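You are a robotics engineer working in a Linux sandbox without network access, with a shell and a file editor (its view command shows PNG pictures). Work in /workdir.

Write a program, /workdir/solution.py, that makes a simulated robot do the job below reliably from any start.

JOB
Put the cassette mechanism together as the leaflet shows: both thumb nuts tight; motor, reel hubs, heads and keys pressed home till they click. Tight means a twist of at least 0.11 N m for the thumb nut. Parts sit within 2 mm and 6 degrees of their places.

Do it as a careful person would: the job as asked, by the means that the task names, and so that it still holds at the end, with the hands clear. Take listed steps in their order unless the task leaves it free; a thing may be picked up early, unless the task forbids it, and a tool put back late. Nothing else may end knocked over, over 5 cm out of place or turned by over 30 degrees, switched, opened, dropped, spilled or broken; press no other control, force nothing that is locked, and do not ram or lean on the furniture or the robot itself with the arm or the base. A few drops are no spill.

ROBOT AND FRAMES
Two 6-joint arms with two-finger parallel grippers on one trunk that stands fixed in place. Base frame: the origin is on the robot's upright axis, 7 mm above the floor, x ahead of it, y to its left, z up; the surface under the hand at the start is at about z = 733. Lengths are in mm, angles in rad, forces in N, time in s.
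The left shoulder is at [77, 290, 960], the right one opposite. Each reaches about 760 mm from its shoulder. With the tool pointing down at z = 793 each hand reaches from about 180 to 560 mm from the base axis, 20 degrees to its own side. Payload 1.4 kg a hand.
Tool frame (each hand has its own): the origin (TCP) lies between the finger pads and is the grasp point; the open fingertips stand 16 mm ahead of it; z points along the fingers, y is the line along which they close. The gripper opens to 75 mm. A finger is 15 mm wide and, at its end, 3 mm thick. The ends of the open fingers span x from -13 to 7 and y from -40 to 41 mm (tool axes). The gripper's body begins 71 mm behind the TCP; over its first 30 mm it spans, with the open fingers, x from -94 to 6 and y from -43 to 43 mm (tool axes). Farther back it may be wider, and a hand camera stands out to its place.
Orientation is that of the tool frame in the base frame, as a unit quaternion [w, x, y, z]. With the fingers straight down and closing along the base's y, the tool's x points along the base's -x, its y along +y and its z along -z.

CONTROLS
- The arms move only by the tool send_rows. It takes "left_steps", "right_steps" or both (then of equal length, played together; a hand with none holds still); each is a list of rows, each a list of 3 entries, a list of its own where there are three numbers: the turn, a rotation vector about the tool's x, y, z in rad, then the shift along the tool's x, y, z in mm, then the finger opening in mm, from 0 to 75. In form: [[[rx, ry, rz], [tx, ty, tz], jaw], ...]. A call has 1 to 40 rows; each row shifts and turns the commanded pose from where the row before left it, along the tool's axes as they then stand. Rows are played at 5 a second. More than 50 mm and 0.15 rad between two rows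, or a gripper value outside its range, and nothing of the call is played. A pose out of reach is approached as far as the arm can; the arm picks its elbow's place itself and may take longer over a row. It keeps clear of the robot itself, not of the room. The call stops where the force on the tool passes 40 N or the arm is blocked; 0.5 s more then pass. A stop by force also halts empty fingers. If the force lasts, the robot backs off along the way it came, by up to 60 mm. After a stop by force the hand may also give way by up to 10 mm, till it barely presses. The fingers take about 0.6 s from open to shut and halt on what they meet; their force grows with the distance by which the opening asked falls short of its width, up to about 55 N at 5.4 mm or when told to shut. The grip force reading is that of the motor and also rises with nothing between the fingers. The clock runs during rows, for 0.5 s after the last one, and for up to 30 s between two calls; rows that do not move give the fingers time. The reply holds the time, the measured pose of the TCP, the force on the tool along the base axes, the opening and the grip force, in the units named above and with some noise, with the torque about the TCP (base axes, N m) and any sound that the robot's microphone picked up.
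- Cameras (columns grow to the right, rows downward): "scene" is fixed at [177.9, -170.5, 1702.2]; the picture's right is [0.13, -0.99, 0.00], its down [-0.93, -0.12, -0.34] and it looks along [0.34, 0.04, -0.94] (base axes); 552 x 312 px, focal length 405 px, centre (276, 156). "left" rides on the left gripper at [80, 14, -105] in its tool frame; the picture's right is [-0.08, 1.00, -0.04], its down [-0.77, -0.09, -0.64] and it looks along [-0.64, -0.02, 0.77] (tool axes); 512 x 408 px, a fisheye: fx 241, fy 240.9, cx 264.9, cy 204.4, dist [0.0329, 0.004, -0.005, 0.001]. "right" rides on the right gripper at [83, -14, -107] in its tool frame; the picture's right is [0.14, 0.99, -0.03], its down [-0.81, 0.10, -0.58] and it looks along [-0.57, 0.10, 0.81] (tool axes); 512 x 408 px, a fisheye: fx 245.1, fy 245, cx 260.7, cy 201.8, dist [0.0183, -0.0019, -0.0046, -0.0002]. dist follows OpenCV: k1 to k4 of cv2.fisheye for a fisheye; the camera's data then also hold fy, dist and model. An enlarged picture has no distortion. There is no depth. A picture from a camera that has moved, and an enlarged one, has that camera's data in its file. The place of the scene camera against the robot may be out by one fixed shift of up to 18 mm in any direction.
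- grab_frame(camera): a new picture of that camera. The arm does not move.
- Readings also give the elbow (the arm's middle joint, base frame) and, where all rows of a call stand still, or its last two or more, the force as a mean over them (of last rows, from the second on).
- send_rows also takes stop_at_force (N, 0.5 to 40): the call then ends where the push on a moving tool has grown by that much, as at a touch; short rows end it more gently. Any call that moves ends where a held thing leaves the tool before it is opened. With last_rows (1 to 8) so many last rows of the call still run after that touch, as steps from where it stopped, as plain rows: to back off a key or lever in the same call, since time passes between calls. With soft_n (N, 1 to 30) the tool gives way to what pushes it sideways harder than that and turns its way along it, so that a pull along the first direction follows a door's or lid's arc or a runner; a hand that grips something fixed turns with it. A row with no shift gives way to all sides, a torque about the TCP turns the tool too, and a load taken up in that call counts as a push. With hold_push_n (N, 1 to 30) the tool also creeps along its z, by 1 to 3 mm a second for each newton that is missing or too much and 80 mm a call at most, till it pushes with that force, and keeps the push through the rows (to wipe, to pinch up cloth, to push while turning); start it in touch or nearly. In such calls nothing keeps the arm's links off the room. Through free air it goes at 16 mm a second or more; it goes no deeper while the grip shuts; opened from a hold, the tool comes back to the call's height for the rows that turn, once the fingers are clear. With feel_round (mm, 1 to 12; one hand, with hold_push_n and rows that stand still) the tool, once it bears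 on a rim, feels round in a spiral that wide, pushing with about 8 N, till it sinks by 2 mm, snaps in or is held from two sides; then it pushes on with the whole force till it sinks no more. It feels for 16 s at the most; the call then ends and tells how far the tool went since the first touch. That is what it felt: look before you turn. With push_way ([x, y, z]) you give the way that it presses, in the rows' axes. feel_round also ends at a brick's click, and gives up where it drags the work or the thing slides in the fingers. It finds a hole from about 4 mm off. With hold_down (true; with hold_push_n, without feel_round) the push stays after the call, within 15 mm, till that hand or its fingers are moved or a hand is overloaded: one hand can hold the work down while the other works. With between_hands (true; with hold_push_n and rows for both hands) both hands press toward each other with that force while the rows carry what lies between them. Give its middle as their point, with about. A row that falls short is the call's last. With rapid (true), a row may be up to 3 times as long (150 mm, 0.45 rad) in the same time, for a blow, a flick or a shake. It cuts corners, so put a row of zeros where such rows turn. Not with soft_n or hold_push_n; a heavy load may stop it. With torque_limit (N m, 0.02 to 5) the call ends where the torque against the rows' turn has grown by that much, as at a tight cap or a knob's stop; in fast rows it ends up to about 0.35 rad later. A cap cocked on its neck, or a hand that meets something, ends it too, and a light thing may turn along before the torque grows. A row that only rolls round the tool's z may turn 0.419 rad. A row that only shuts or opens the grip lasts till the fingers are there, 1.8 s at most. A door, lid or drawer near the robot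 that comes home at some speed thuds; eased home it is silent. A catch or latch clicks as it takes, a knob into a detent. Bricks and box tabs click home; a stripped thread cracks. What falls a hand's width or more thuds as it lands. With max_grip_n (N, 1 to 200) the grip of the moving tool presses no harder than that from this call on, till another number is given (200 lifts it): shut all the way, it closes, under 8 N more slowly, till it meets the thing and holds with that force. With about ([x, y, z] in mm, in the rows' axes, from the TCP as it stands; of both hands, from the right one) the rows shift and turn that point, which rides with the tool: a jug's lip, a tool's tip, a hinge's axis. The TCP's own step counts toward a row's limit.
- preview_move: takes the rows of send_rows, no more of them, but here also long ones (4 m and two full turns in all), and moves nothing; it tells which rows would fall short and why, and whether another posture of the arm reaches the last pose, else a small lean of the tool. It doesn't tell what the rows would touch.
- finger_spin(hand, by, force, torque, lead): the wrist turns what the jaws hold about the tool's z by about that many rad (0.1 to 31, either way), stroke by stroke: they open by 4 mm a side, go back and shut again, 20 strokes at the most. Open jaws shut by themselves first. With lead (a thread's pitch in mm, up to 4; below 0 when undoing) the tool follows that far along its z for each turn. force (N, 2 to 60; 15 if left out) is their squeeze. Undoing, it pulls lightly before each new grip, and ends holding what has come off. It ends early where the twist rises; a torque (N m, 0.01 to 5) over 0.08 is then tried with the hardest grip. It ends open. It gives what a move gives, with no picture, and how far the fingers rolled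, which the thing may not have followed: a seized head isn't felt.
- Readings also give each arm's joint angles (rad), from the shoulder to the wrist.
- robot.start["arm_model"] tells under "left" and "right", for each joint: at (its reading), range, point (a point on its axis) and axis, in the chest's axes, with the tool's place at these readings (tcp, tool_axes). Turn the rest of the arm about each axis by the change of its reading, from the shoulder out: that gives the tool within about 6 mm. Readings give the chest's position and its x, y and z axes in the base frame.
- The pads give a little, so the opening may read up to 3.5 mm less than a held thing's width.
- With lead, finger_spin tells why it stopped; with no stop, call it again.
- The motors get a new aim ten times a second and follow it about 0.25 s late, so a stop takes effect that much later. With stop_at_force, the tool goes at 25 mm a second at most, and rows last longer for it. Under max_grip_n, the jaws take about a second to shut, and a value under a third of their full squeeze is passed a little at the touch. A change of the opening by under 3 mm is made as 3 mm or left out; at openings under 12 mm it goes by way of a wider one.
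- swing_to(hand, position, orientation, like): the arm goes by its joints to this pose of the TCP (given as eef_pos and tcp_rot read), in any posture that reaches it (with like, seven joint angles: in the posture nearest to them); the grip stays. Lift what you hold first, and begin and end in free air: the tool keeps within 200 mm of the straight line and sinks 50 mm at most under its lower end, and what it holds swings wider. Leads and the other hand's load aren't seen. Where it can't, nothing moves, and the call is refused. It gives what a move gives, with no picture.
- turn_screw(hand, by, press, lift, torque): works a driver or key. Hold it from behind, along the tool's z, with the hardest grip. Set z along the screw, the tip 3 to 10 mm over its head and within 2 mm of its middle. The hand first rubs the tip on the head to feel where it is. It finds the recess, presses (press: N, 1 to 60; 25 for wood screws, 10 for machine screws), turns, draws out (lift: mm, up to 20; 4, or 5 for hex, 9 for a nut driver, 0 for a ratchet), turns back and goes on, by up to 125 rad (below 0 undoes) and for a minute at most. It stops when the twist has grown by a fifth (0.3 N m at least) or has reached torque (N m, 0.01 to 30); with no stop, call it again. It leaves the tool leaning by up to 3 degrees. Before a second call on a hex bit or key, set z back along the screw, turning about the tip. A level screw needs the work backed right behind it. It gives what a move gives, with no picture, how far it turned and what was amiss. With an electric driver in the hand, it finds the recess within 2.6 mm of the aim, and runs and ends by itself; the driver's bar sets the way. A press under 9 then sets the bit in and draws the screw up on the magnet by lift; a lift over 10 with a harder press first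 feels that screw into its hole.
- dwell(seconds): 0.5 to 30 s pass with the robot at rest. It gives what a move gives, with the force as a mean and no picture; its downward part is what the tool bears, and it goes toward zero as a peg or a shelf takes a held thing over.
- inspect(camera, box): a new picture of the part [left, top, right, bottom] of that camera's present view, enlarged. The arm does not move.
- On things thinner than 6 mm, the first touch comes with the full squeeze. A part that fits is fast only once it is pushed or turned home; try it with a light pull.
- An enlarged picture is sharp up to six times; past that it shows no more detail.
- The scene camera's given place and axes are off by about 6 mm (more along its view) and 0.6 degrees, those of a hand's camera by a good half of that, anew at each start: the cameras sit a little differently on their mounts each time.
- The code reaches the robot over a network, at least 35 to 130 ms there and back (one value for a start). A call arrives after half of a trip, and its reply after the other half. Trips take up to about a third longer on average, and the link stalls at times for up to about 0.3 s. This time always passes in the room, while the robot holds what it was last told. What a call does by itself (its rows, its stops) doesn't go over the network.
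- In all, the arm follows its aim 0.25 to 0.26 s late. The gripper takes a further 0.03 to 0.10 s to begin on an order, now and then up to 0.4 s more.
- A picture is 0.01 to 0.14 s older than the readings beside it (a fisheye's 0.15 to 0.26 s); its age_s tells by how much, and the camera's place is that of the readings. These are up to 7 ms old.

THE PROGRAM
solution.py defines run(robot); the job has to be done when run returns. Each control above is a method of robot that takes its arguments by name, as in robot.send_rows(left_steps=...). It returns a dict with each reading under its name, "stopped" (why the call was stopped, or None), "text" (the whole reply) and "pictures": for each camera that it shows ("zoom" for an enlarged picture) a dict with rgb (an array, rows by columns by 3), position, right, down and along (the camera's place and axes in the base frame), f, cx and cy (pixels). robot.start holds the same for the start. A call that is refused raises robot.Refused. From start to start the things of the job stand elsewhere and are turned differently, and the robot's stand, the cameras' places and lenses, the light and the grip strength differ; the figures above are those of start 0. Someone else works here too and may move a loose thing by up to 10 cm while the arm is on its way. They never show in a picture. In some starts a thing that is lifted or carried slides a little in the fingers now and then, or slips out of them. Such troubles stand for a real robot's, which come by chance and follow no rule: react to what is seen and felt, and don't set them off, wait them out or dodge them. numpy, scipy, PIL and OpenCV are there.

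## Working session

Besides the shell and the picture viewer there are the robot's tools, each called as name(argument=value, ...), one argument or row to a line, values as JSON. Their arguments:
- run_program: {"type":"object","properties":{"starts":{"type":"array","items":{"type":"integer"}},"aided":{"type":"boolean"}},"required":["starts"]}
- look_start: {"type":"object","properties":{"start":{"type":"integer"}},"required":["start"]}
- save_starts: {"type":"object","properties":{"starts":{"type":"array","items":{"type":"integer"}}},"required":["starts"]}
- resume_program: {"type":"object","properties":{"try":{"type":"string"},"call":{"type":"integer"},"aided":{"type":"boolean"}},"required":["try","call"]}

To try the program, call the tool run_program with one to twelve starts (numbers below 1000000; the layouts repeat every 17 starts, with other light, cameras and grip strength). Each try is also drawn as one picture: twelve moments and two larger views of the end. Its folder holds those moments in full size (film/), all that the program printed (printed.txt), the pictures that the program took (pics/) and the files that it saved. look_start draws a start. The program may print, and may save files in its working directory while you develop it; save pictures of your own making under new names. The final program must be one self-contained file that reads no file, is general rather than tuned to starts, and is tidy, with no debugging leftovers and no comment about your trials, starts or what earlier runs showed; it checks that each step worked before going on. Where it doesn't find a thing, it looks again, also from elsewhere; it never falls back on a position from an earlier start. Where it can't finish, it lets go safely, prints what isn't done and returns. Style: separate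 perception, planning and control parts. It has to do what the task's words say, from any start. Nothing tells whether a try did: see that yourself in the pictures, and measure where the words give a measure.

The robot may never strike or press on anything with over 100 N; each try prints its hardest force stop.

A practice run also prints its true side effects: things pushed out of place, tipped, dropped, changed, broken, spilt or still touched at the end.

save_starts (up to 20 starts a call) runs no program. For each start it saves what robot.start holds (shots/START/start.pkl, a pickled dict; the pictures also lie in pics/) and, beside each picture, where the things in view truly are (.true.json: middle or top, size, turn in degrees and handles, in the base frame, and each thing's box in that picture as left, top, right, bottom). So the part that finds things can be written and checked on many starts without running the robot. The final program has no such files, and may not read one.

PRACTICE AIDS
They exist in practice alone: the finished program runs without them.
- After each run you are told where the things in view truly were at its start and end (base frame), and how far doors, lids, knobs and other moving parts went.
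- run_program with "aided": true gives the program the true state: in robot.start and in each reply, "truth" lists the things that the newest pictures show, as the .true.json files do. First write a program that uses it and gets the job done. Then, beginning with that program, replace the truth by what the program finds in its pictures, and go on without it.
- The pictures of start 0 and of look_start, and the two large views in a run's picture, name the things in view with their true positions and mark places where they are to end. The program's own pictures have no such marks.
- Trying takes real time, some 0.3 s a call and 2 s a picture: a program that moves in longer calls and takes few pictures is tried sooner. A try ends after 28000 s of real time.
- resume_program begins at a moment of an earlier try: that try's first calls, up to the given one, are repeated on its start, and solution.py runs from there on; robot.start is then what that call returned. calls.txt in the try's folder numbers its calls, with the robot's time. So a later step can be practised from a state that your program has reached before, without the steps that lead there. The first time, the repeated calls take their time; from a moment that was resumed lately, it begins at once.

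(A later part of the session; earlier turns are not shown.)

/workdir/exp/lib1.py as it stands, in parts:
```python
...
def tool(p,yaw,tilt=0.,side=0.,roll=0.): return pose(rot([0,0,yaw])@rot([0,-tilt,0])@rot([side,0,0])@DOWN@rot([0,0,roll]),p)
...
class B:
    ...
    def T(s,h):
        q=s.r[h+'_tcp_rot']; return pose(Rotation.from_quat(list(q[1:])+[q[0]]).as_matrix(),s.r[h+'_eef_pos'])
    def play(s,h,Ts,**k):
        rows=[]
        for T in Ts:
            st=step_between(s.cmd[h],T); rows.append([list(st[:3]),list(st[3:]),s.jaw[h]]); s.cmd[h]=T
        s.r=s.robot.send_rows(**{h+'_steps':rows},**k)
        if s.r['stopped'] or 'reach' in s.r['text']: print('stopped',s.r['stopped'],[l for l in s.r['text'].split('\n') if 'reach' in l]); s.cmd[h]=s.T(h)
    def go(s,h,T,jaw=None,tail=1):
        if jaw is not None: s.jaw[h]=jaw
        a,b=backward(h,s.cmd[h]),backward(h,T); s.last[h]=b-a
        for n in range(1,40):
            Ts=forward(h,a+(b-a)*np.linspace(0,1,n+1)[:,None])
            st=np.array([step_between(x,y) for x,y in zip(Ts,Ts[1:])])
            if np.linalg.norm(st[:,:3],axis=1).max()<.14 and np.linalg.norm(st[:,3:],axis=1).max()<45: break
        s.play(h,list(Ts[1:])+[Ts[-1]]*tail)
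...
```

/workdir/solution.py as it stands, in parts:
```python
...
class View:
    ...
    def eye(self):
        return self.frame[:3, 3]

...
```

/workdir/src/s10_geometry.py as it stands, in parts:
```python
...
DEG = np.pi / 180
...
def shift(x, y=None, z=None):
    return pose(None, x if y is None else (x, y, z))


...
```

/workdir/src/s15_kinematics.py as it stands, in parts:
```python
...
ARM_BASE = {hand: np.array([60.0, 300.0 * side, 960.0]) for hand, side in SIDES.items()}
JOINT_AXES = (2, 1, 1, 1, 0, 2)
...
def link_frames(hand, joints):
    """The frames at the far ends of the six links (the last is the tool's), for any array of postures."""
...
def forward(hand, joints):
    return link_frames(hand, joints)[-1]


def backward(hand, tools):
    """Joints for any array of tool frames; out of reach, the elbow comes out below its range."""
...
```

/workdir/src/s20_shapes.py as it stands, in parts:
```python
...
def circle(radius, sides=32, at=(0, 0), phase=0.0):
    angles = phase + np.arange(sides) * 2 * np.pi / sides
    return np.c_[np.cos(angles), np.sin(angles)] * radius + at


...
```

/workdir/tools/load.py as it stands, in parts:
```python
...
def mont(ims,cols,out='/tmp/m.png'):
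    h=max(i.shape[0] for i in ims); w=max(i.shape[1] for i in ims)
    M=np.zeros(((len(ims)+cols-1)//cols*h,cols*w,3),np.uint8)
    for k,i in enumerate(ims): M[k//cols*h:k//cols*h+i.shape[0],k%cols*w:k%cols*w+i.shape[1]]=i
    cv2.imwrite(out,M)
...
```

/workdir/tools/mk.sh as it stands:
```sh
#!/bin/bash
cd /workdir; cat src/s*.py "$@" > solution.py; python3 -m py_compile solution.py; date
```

```bash
cd /workdir && cat > tools/plot.py <<'E'
def plot(series,W=450,H=300,title=''):
    im=np.full((H,W,3),255,np.uint8); X=np.concatenate([s[0] for s in series]); Y=np.concatenate([s[1] for s in series])
    x0,x1,y0,y1=X.min(),X.max()+1e-9,Y.min(),Y.max()+1e-9
    for k,(x,y) in enumerate(series):
        p=np.c_[20+(np.array(x)-x0)/(x1-x0)*(W-40),H-20-(np.array(y)-y0)/(y1-y0)*(H-45)].astype(np.int32); c=[(200,0,0),(0,150,0),(0,0,220),(0,0,0),(200,0,200),(0,160,200)][k%6]
        cv2.polylines(im,[p],False,c,1,cv2.LINE_AA); [cv2.circle(im,tuple(map(int,q)),2,c,-1) for q in p]
    cv2.putText(im,f'{title} x[{x0:.2f},{x1:.2f}] y[{y0:.2f},{y1:.2f}]',(3,14),0,.45,(0,0,0),1); return im
E
python3 - <<'E'
exec(open('/workdir/tools/load.py').read()); exec(open('/workdir/tools/plot.py').read())
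O=[pickle.load(open(f'runs/010_start{s}/log.pkl','rb')) for s in (8,9,0)]
A=lambda o,t,k: np.array([e[k] for e in o[t]])
q0=O[0]['creep'][0][0]; ims=[]
for j in range(6): ims.append(plot([((A(o,'steps',0)-q0)[:,j]/DEG,(A(o,'steps',1)-q0)[:,j]/DEG) for o in O],title=f'j{j}'))
def jac(h,q):
    fr=link_frames(h,q); piv=[ARM_BASE[h]]+[f[:3,3] for f in fr[:5]]
    return np.array([np.r_[a,np.cross(a,fr[5][:3,3]-p)/1000] for a,p in zip([fr[k][:3,a] for k,a in enumerate(JOINT_AXES)],piv)]).T
for j in range(6): ims.append(plot([((A(o,'press',1)-A(o,'press',0))[:,j]/DEG,np.array([jac('right',e[1]).T@np.r_[e[4],e[3]] for e in o['press']])[:,j]) for o in O],title=f'press j{j}'))
for a in (0,1): ims.append(plot([(forward('right',A(o,'press',0))[:,2,3],forward('right',A(o,'press',1))[:,2*a,3]) for o in O],title='press x/z'))
for a in (0,2): ims.append(plot([(forward('right',A(o,'press',0))[:,2,3],A(o,'press',3)[:,a]) for o in O],title='press Fx/Fz'))
mont(ims,4)
for o in O[:2]:
    for t in ('same','creep','dither','learn'):
        print(t,np.round(forward('right',A(o,t,1))[:,:3,3]-forward('right',A(o,t,0))[:,:3,3],1).tolist())
E
```

```text
same [[2.1, -1.4, 0.8], [-0.3, -2.1, -3.4], [1.9, -0.6, 2.0], [-1.4, -0.7, -2.7], [1.1, -0.2, 1.8], [0.3, -1.1, -2.1], [0.6, -0.3, 2.2], [-0.6, -0.4, -2.6], [1.2, -0.8, 0.9], [0.2, -1.0, -1.6], [1.5, -1.1, 2.4], [-1.4, -0.8, -3.2]]
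creep [[-1.4, -0.4, -3.0], [-1.4, -0.4, -3.0], [-1.4, -0.4, -3.0]]
dither [[0.7, 0.4, 0.0], [0.6, -0.1, -1.9], [0.5, 0.1, -0.5], [-0.0, -0.4, -0.3]]
learn [[2.4, 0.1, 1.1], [1.3, 0.7, 1.5], [1.9, -0.4, 1.6], [1.7, -0.8, 2.1], [0.6, -1.0, 1.3], [0.7, -1.2, 1.2], [1.9, -0.6, 2.6], [1.5, -0.6, 1.5]]
same [[0.9, -1.7, 1.8], [-0.3, -2.8, -3.0], [1.1, -1.7, 0.9], [-0.4, -3.2, -2.5], [0.4, -0.8, 1.4], [-0.1, -2.4, -2.3], [1.4, -1.5, 1.2], [-0.2, -2.0, -2.5], [0.1, -0.9, 1.8], [-0.8, -2.7, -2.6], [-0.1, -0.6, 0.9], [-0.1, -2.7, -2.3]]
creep [[-0.1, -2.7, -2.3], [-0.1, -2.7, -2.3], [-0.1, -2.7, -2.3]]
dither [[0.7, -0.7, -0.5], [0.8, -0.9, -0.2], [0.7, -0.4, -0.1], [-0.4, -0.9, -0.9]]
learn [[1.5, -0.3, 1.4], [1.1, -0.1, 1.2], [0.5, 0.0, 1.4], [0.8, -0.4, 1.6], [1.2, 0.0, 2.2], [1.6, -1.0, 1.5], [1.3, -1.0, 2.2], [-0.2, -0.8, 1.3]]
```

View /tmp/m.png

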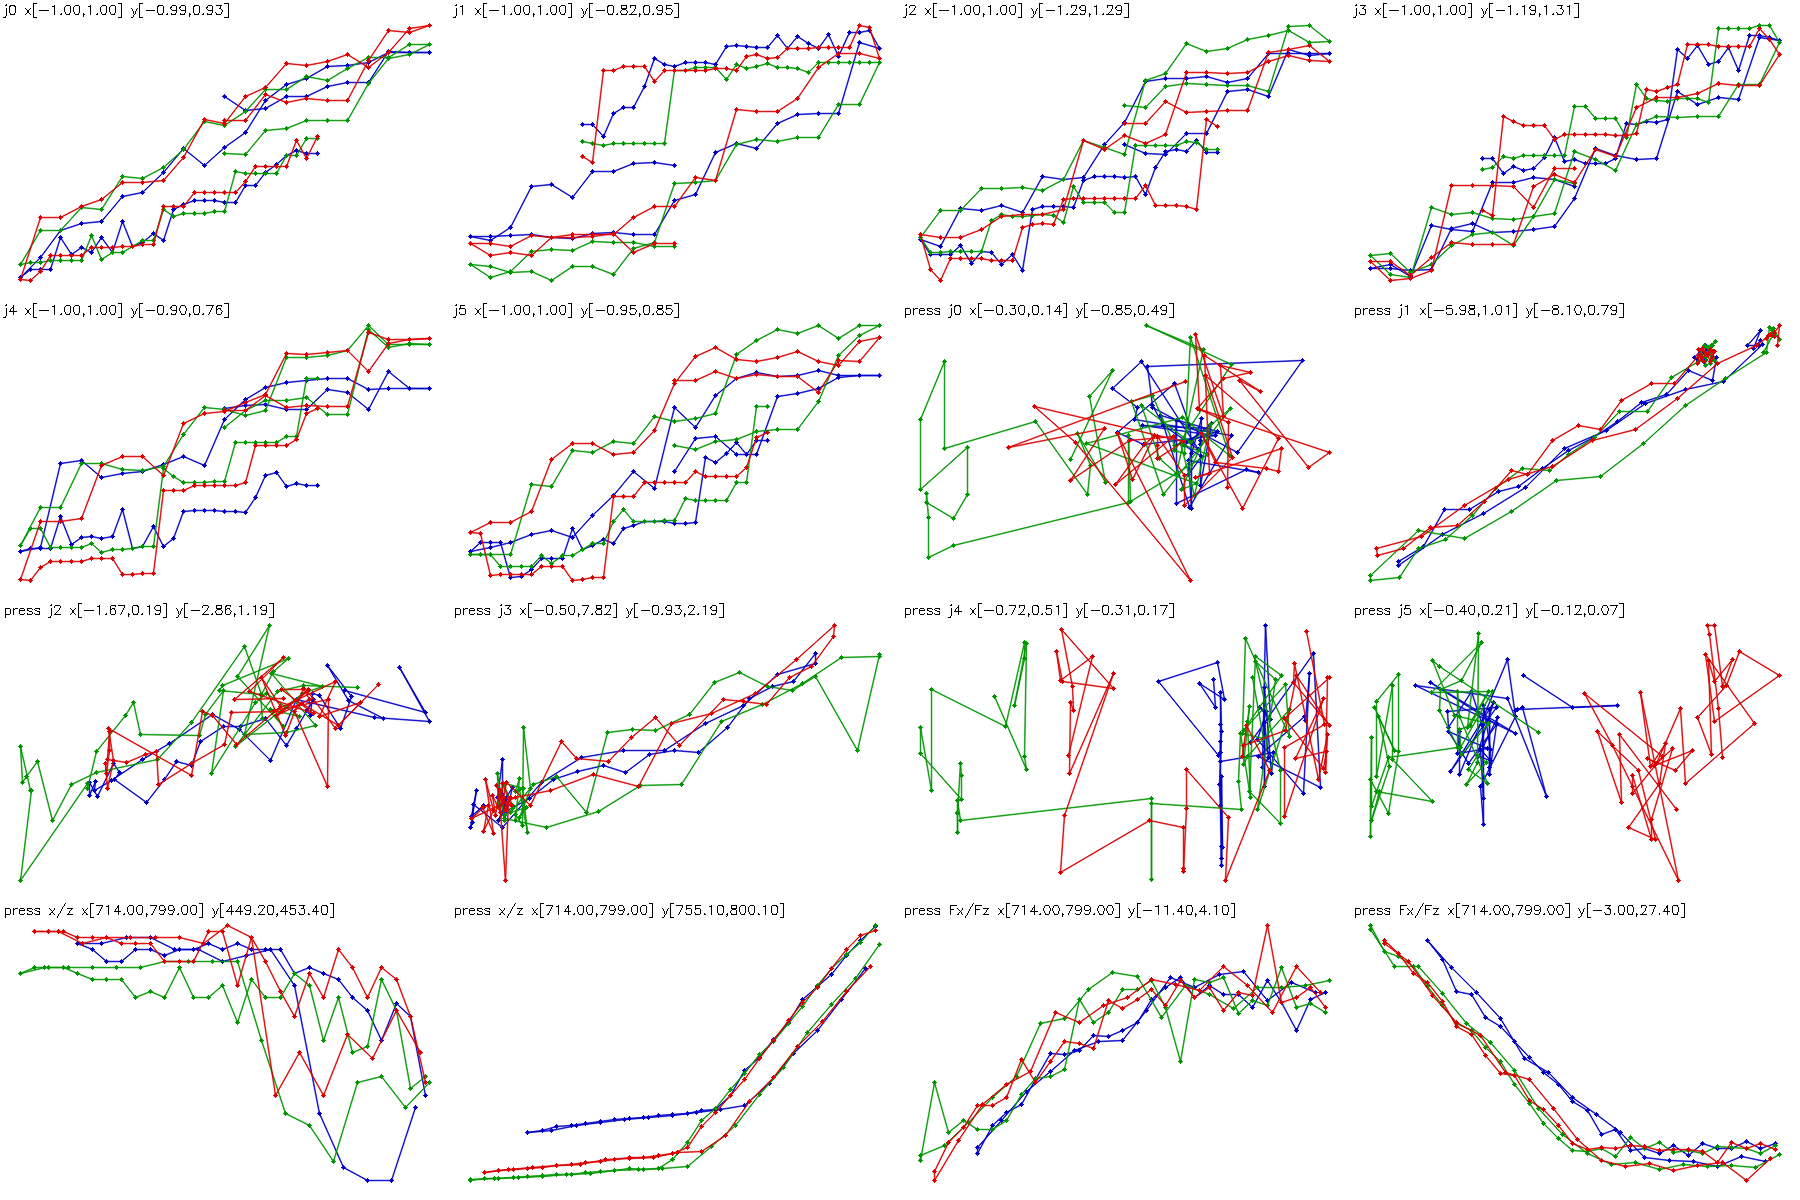

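```bash
cd /workdir
cat > exp/e6.py <<'E'
def run(robot):
    b=B(robot); h='right'; rng=np.random.default_rng(0); np.set_printoptions(precision=1,suppress=True,linewidth=200)
    b.go('left',tool([330,330,1040.],-0.35,0.45))
    T0=tool([500,-100,830.],0.4,0.4,0,0.); b.go(h,T0,jaw=0,tail=3); LAG=np.array([0.13,0.4,0.22,0.15,0.27,0.23])*DEG
    pos=lambda T=T0: b.T(h)[:3,3]-T[:3,3]
    def show(t,a): print(t,np.round(a,1).tolist())
    r=[]
    for k in range(8): b.play(h,[shift(0,0,.01*(-1)**k)@T0]); r.append(pos())
    show('tiny',r)
    for name,zs in (('fast',[12,12,0,0]),('slow',[12,12,10,8,6,4,2,0,0])):
        r=[]
        for k in range(8): b.play(h,[shift(0,0,z)@T0 for z in zs]); r.append(pos())
        print(name,np.mean(r,0),np.std(r,0).round(2).tolist())
    for name in ('integ','centre'):
        N=[];D=[]
        for k in range(10):
            T=shift(*rng.uniform(-4,4,2),0)@T0; b.play(h,[shift(0,0,z)@T for z in (10,10,6,2,-2)]); bias=np.zeros(6); qt=backward(h,T)
            for n in range(10):
                e=-pos(T)
                if np.hypot(*e[:2])<.45 and abs(e[2])<1.5: break
                if name=='integ': b.play(h,[shift(e*(.9,.9,.5))@b.cmd[h]])
                else:
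                    q=backward(h,b.T(h)); dq=backward(h,shift(e*(1,1,.6))@b.T(h))-q
                    if n: bias+=.4*dq
                    b.play(h,[forward(h,q+dq+bias+LAG*np.clip(dq/(.06*DEG),-1,1))])
            N.append(n); p=pos(T); c=b.cmd[h]; b.play(h,[shift(0,0,-z)@c for z in (2,4,6)]); D.append(pos(T)-p)
        print(name,N,np.mean(D,0),np.std(D,0).round(2).tolist())
E
tools/mk.sh exp/lib1.py exp/e6.py
```

```text
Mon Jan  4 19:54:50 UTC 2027
```

run_program(
  starts=[8],
  aided=true,
)

```text
start 8: the program ran to its end; ended at 220 s after 226 calls; force stops 0; side effects: none; picture: runs/011_start8/film.png
truly, at the start (base frame, mm): flywheel middle [611.0, -2.0, 755.0], turned -129.0 degrees; idler gear middle [416.0, -450.0, 755.0], turned 130.0 degrees; cam gear middle [600.0, 210.0, 755.0], turned -63.0 degrees; reel gear middle [477.0, 38.0, 755.0], turned -78.0 degrees; reel gear middle [607.0, 139.0, 755.0], turned 150.0 degrees; deck plate middle [424.0, 136.0, 763.0], turned -101.0 degrees; pinch roller middle [338.0, -154.0, 754.0], turned -111.0 degrees; drive motor middle [358.0, 189.0, 758.0], turned 48.0 degrees; thumb nut middle [523.0, 57.0, 754.0], turned 96.0 degrees; reel hub middle [393.0, -105.0, 756.0], turned -71.0 degrees; thumb nut middle [418.0, 12.0, 754.0], turned 107.0 degrees; reel hub middle [480.0, -486.0, 747.0], turned 101.0 degrees; play head middle [563.0, -316.0, 754.0], turned 157.0 degrees; erase head middle [401.0, -273.0, 753.0], turned -160.0 degrees; record key cap middle [502.0, -390.0, 755.0], turned -177.0 degrees; wind key cap middle [494.0, -324.0, 755.0], turned -88.0 degrees
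truly, at the end (base frame, mm): flywheel middle [611.0, -2.0, 755.0], turned -129.0 degrees; idler gear middle [416.0, -450.0, 755.0], turned 130.0 degrees; cam gear middle [600.0, 210.0, 755.0], turned -63.0 degrees; reel gear middle [477.0, 38.0, 755.0], turned -78.0 degrees; reel gear middle [607.0, 139.0, 755.0], turned 150.0 degrees; deck plate middle [424.0, 136.0, 763.0], turned -101.0 degrees; pinch roller middle [338.0, -154.0, 754.0], turned -111.0 degrees; drive motor middle [358.0, 189.0, 758.0], turned 48.0 degrees; thumb nut middle [523.0, 57.0, 754.0], turned 96.0 degrees; reel hub middle [393.0, -105.0, 756.0], turned -71.0 degrees; thumb nut middle [418.0, 12.0, 754.0], turned 107.0 degrees; reel hub middle [480.0, -486.0, 747.0], turned 101.0 degrees; play head middle [563.0, -316.0, 754.0], turned 157.0 degrees; erase head middle [401.0, -273.0, 753.0], turned -160.0 degrees; record key cap middle [502.0, -390.0, 755.0], turned -177.0 degrees; wind key cap middle [494.0, -324.0, 755.0], turned -88.0 degrees
tiny [[-2.4, 1.2, 1.2], [-2.4, 1.2, 1.2], [-2.4, 1.2, 1.2], [-2.4, 1.2, 1.2], [-2.4, 1.2, 1.2], [-2.4, 1.2, 1.2], [-2.4, 1.2, 1.2], [-2.4, 1.2, 1.2]]
fast [0.5 0.7 3.4] [1.12, 0.67, 1.49]
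slow [-0.8  0.1  3.4] [0.5, 0.54, 0.89]
integ [9, 9, 6, 9, 7, 9, 5, 9, 9, 2] [ 0.7  0.2 -2.5] [0.84, 0.53, 1.54]
centre [9, 9, 9, 9, 4, 5, 9, 9, 7, 6] [ 1.2  0.4 -2.9] [0.82, 0.59, 1.46]
```

```bash
cd /workdir && cat > exp/e7.py <<'E'
def run(robot):
    b=B(robot); h='right'; out={}
    b.go('left',tool([330,330,1040.],-0.35,0.45))
    T0=tool([520,-300,830.],0.,0.4,0,0.); b.go(h,T0,jaw=20,tail=3)
    def P(Ts,tag,**k):
        b.play(h,Ts,**k)
        out.setdefault(tag,[]).append((Ts[-1],b.T(h),b.r[h+'_joint angles'],b.r[h+'_contact_force'],b.r[h+'_wrist_torque'],b.r['time']))
    for ax,st,n in ((0,.15,50),(1,.15,40),(0,-.5,25),(1,-.5,20),(2,-.5,25),(2,-1.5,15)):
        for k in range(n): P([shift(np.eye(3)[ax]*st)@b.cmd[h]],f'{"xyz"[ax]}{st}')
    for k in range(20): P([shift(0,0,.08*i)@b.cmd[h] for i in range(1,11)],'z10x.08')
    for a in (.1,.3,1):
        for k in range(12): P([shift(0,0,a*(-1)**k)@b.cmd[h]],'alt')
    pickle.dump(out,open('log.pkl','wb'))
E
tools/mk.sh exp/lib1.py exp/e7.py
```

```text
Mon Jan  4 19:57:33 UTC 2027
```

run_program(
  starts=[8],
  aided=true,
)

```text
start 8: the program ran to its end; ended at 219 s after 233 calls; force stops 0; side effects: none; picture: runs/012_start8/film.png
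truly, at the start (base frame, mm): flywheel middle [611.0, -2.0, 755.0], turned -129.0 degrees; idler gear middle [416.0, -450.0, 755.0], turned 130.0 degrees; cam gear middle [600.0, 210.0, 755.0], turned -63.0 degrees; reel gear middle [477.0, 38.0, 755.0], turned -78.0 degrees; reel gear middle [607.0, 139.0, 755.0], turned 150.0 degrees; deck plate middle [424.0, 136.0, 763.0], turned -101.0 degrees; pinch roller middle [338.0, -154.0, 754.0], turned -111.0 degrees; drive motor middle [358.0, 189.0, 758.0], turned 48.0 degrees; thumb nut middle [523.0, 57.0, 754.0], turned 96.0 degrees; reel hub middle [393.0, -105.0, 756.0], turned -71.0 degrees; thumb nut middle [418.0, 12.0, 754.0], turned 107.0 degrees; reel hub middle [480.0, -486.0, 747.0], turned 101.0 degrees; play head middle [563.0, -316.0, 754.0], turned 157.0 degrees; erase head middle [401.0, -273.0, 753.0], turned -160.0 degrees; record key cap middle [502.0, -390.0, 755.0], turned -177.0 degrees; wind key cap middle [494.0, -324.0, 755.0], turned -88.0 degrees
truly, at the end (base frame, mm): flywheel middle [611.0, -2.0, 755.0], turned -129.0 degrees; idler gear middle [416.0, -450.0, 755.0], turned 130.0 degrees; cam gear middle [600.0, 210.0, 755.0], turned -63.0 degrees; reel gear middle [477.0, 38.0, 755.0], turned -78.0 degrees; reel gear middle [607.0, 139.0, 755.0], turned 150.0 degrees; deck plate middle [424.0, 136.0, 763.0], turned -101.0 degrees; pinch roller middle [338.0, -154.0, 754.0], turned -111.0 degrees; drive motor middle [358.0, 189.0, 758.0], turned 48.0 degrees; thumb nut middle [523.0, 57.0, 754.0], turned 96.0 degrees; reel hub middle [393.0, -105.0, 756.0], turned -71.0 degrees; thumb nut middle [418.0, 12.0, 754.0], turned 107.0 degrees; reel hub middle [480.0, -486.0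, 747.0], turned 101.0 degrees; play head middle [563.0, -316.0, 754.0], turned 157.0 degrees; erase head middle [401.0, -273.0, 753.0], turned -160.0 degrees; record key cap middle [502.0, -390.0, 755.0], turned -177.0 degrees; wind key cap middle [494.0, -324.0, 755.0], turned -88.0 degrees
```

```bash
cd /workdir && python3 - <<'E'
exec(open('/workdir/tools/load.py').read()); exec(open('/workdir/tools/plot.py').read())
o=pickle.load(open(sorted(glob.glob('runs/*_start8'))[-1]+'/log.pkl','rb')); ims=[]
for t,E in o.items():
    C=np.array([e[0] for e in E]); R=np.array([e[1] for e in E]); n=np.arange(len(E)); F=np.array([e[3] for e in E])
    ims.append(plot([(n,(R-C)[:,k,3]) for k in range(3)],title=t+' err',W=440,H=220))
    d=(backward('right',R)-backward('right',R[0]))/DEG
    ims.append(plot([(n,d[:,k]) for k in range(6)],title=t+' q',W=440,H=220))
    print(t,np.diff([e[5] for e in E]).mean().round(2),[np.corrcoef(F[:,k],(R-C)[:,k,3])[0,1].round(2).item() for k in range(3)],F.std(0))
mont(ims,4)
E
```

```text
x0.15 0.77 [-0.08, 0.02, -0.27] [1.74 0.56 0.52]
y0.15 0.77 [0.21, 0.42, 0.13] [1.13 0.61 0.46]
x-0.5 0.77 [-0.43, -0.37, -0.18] [1.71 0.49 0.71]
y-0.5 0.77 [0.21, 0.41, -0.18] [2.   0.46 0.54]
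z-0.5 0.77 [-0.31, -0.48, 0.31] [0.71 0.53 0.79]
z-1.5 0.77 [0.38, 0.03, 0.09] [1.98 0.5  0.56]
z10x.08 2.58 [-0.38, -0.3, 0.05] [0.64 0.57 0.58]
alt 0.77 [0.14, 0.11, -0.01] [1.6  0.45 0.56]
```

View /tmp/m.png

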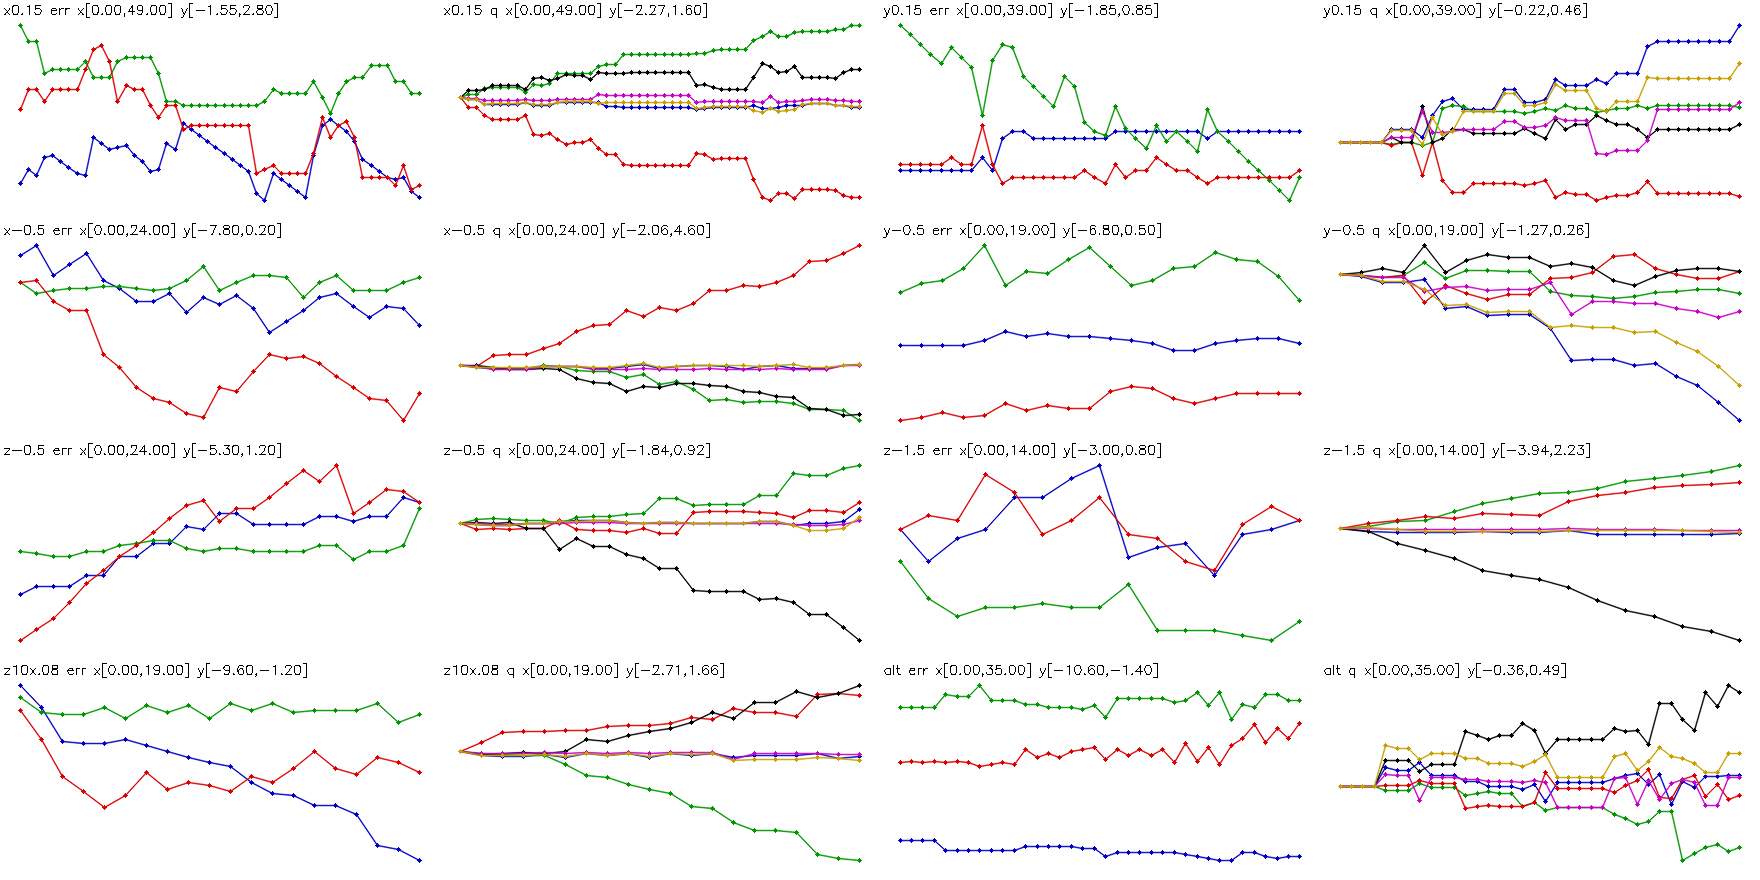

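```bash
cd /workdir; ls -la src tools exp data
```

```text
data:
total 568276
drwxr-xr-x  2 agent agent      4096 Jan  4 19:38 .
drwxr-xr-x 11 agent agent      4096 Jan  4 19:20 ..
-rw-r--r--  1 agent agent  57260467 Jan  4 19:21 008_start0.pkl
-rw-r--r--  1 agent agent  57262951 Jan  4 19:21 008_start12.pkl
-rw-r--r--  1 agent agent  57259940 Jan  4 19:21 008_start16.pkl
-rw-r--r--  1 agent agent  57260339 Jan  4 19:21 008_start8.pkl
-rw-r--r--  1 agent agent  57260336 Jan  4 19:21 008_start9.pkl
-rw-r--r--  1 agent agent  96927728 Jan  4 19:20 009_start12.pkl
-rw-r--r--  1 agent agent 101681916 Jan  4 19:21 009_start6.pkl
-rw-r--r--  1 agent agent  96923209 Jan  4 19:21 009_start8.pkl
-rw-r--r--  1 agent agent     42337 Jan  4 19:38 sight.pkl

exp:
total 92
drwxr-xr-x  2 agent agent 4096 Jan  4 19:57 .
drwxr-xr-x 11 agent agent 4096 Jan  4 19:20 ..
-rw-r--r--  1 agent agent 1494 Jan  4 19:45 bd.py
-rw-r--r--  1 agent agent  768 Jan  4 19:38 cal2.py
-rw-r--r--  1 agent agent 1139 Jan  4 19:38 cal3.py
-rw-r--r--  1 agent agent 1629 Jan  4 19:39 cal4.py
-rw-r--r--  1 agent agent 2805 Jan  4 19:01 ch2.py
-rw-r--r--  1 agent agent 2448 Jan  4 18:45 chassis_ba.py
-rw-r--r--  1 agent agent  499 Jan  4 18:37 e1.py
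-rw-r--r--  1 agent agent 1941 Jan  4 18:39 e2.py
-rw-r--r--  1 agent agent 1376 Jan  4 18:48 e3.py
-rw-r--r--  1 agent agent 1828 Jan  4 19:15 e4.py
-rw-r--r--  1 agent agent 1426 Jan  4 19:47 e5.py
-rw-r--r--  1 agent agent 1555 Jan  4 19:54 e6.py
-rw-r--r--  1 agent agent  746 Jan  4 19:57 e7.py
-rw-r--r--  1 agent agent 3573 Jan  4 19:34 fing.py
-rw-r--r--  1 agent agent 1800 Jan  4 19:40 k1.py
-rw-r--r--  1 agent agent 2625 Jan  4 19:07 kin.py
-rw-r--r--  1 agent agent 2667 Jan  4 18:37 lib0.py
-rw-r--r--  1 agent agent 3921 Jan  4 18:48 lib1.py
-rw-r--r--  1 agent agent 5525 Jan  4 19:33 parts.py
-rw-r--r--  1 agent agent 1675 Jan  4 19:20 prep.py

src:
total 52
drwxr-xr-x  2 agent agent 4096 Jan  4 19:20 .
drwxr-xr-x 11 agent agent 4096 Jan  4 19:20 ..
-rw-r--r--  1 agent agent 2200 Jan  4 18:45 s10_geometry.py
-rw-r--r--  1 agent agent 2860 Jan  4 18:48 s15_kinematics.py
-rw-r--r--  1 agent agent 6919 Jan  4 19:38 s20_shapes.py
-rw-r--r--  1 agent agent 5004 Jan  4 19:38 s30_things.py
-rw-r--r--  1 agent agent 9836 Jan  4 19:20 s40_fitting.py
-rw-r--r--  1 agent agent 4341 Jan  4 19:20 s45_calibration.py

tools:
total 32
drwxr-xr-x  2 agent agent 4096 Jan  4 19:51 .
drwxr-xr-x 11 agent agent 4096 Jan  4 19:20 ..
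-rw-r--r--  1 agent agent  726 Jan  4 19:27 crops.py
-rw-r--r--  1 agent agent  800 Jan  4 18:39 lm.py
-rw-r--r--  1 agent agent 2999 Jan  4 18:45 load.py
-rwxr-xr-x  1 agent agent   99 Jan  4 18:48 mk.sh
-rw-r--r--  1 agent agent  603 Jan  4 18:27 mont.py
-rw-r--r--  1 agent agent  647 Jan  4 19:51 plot.py
```

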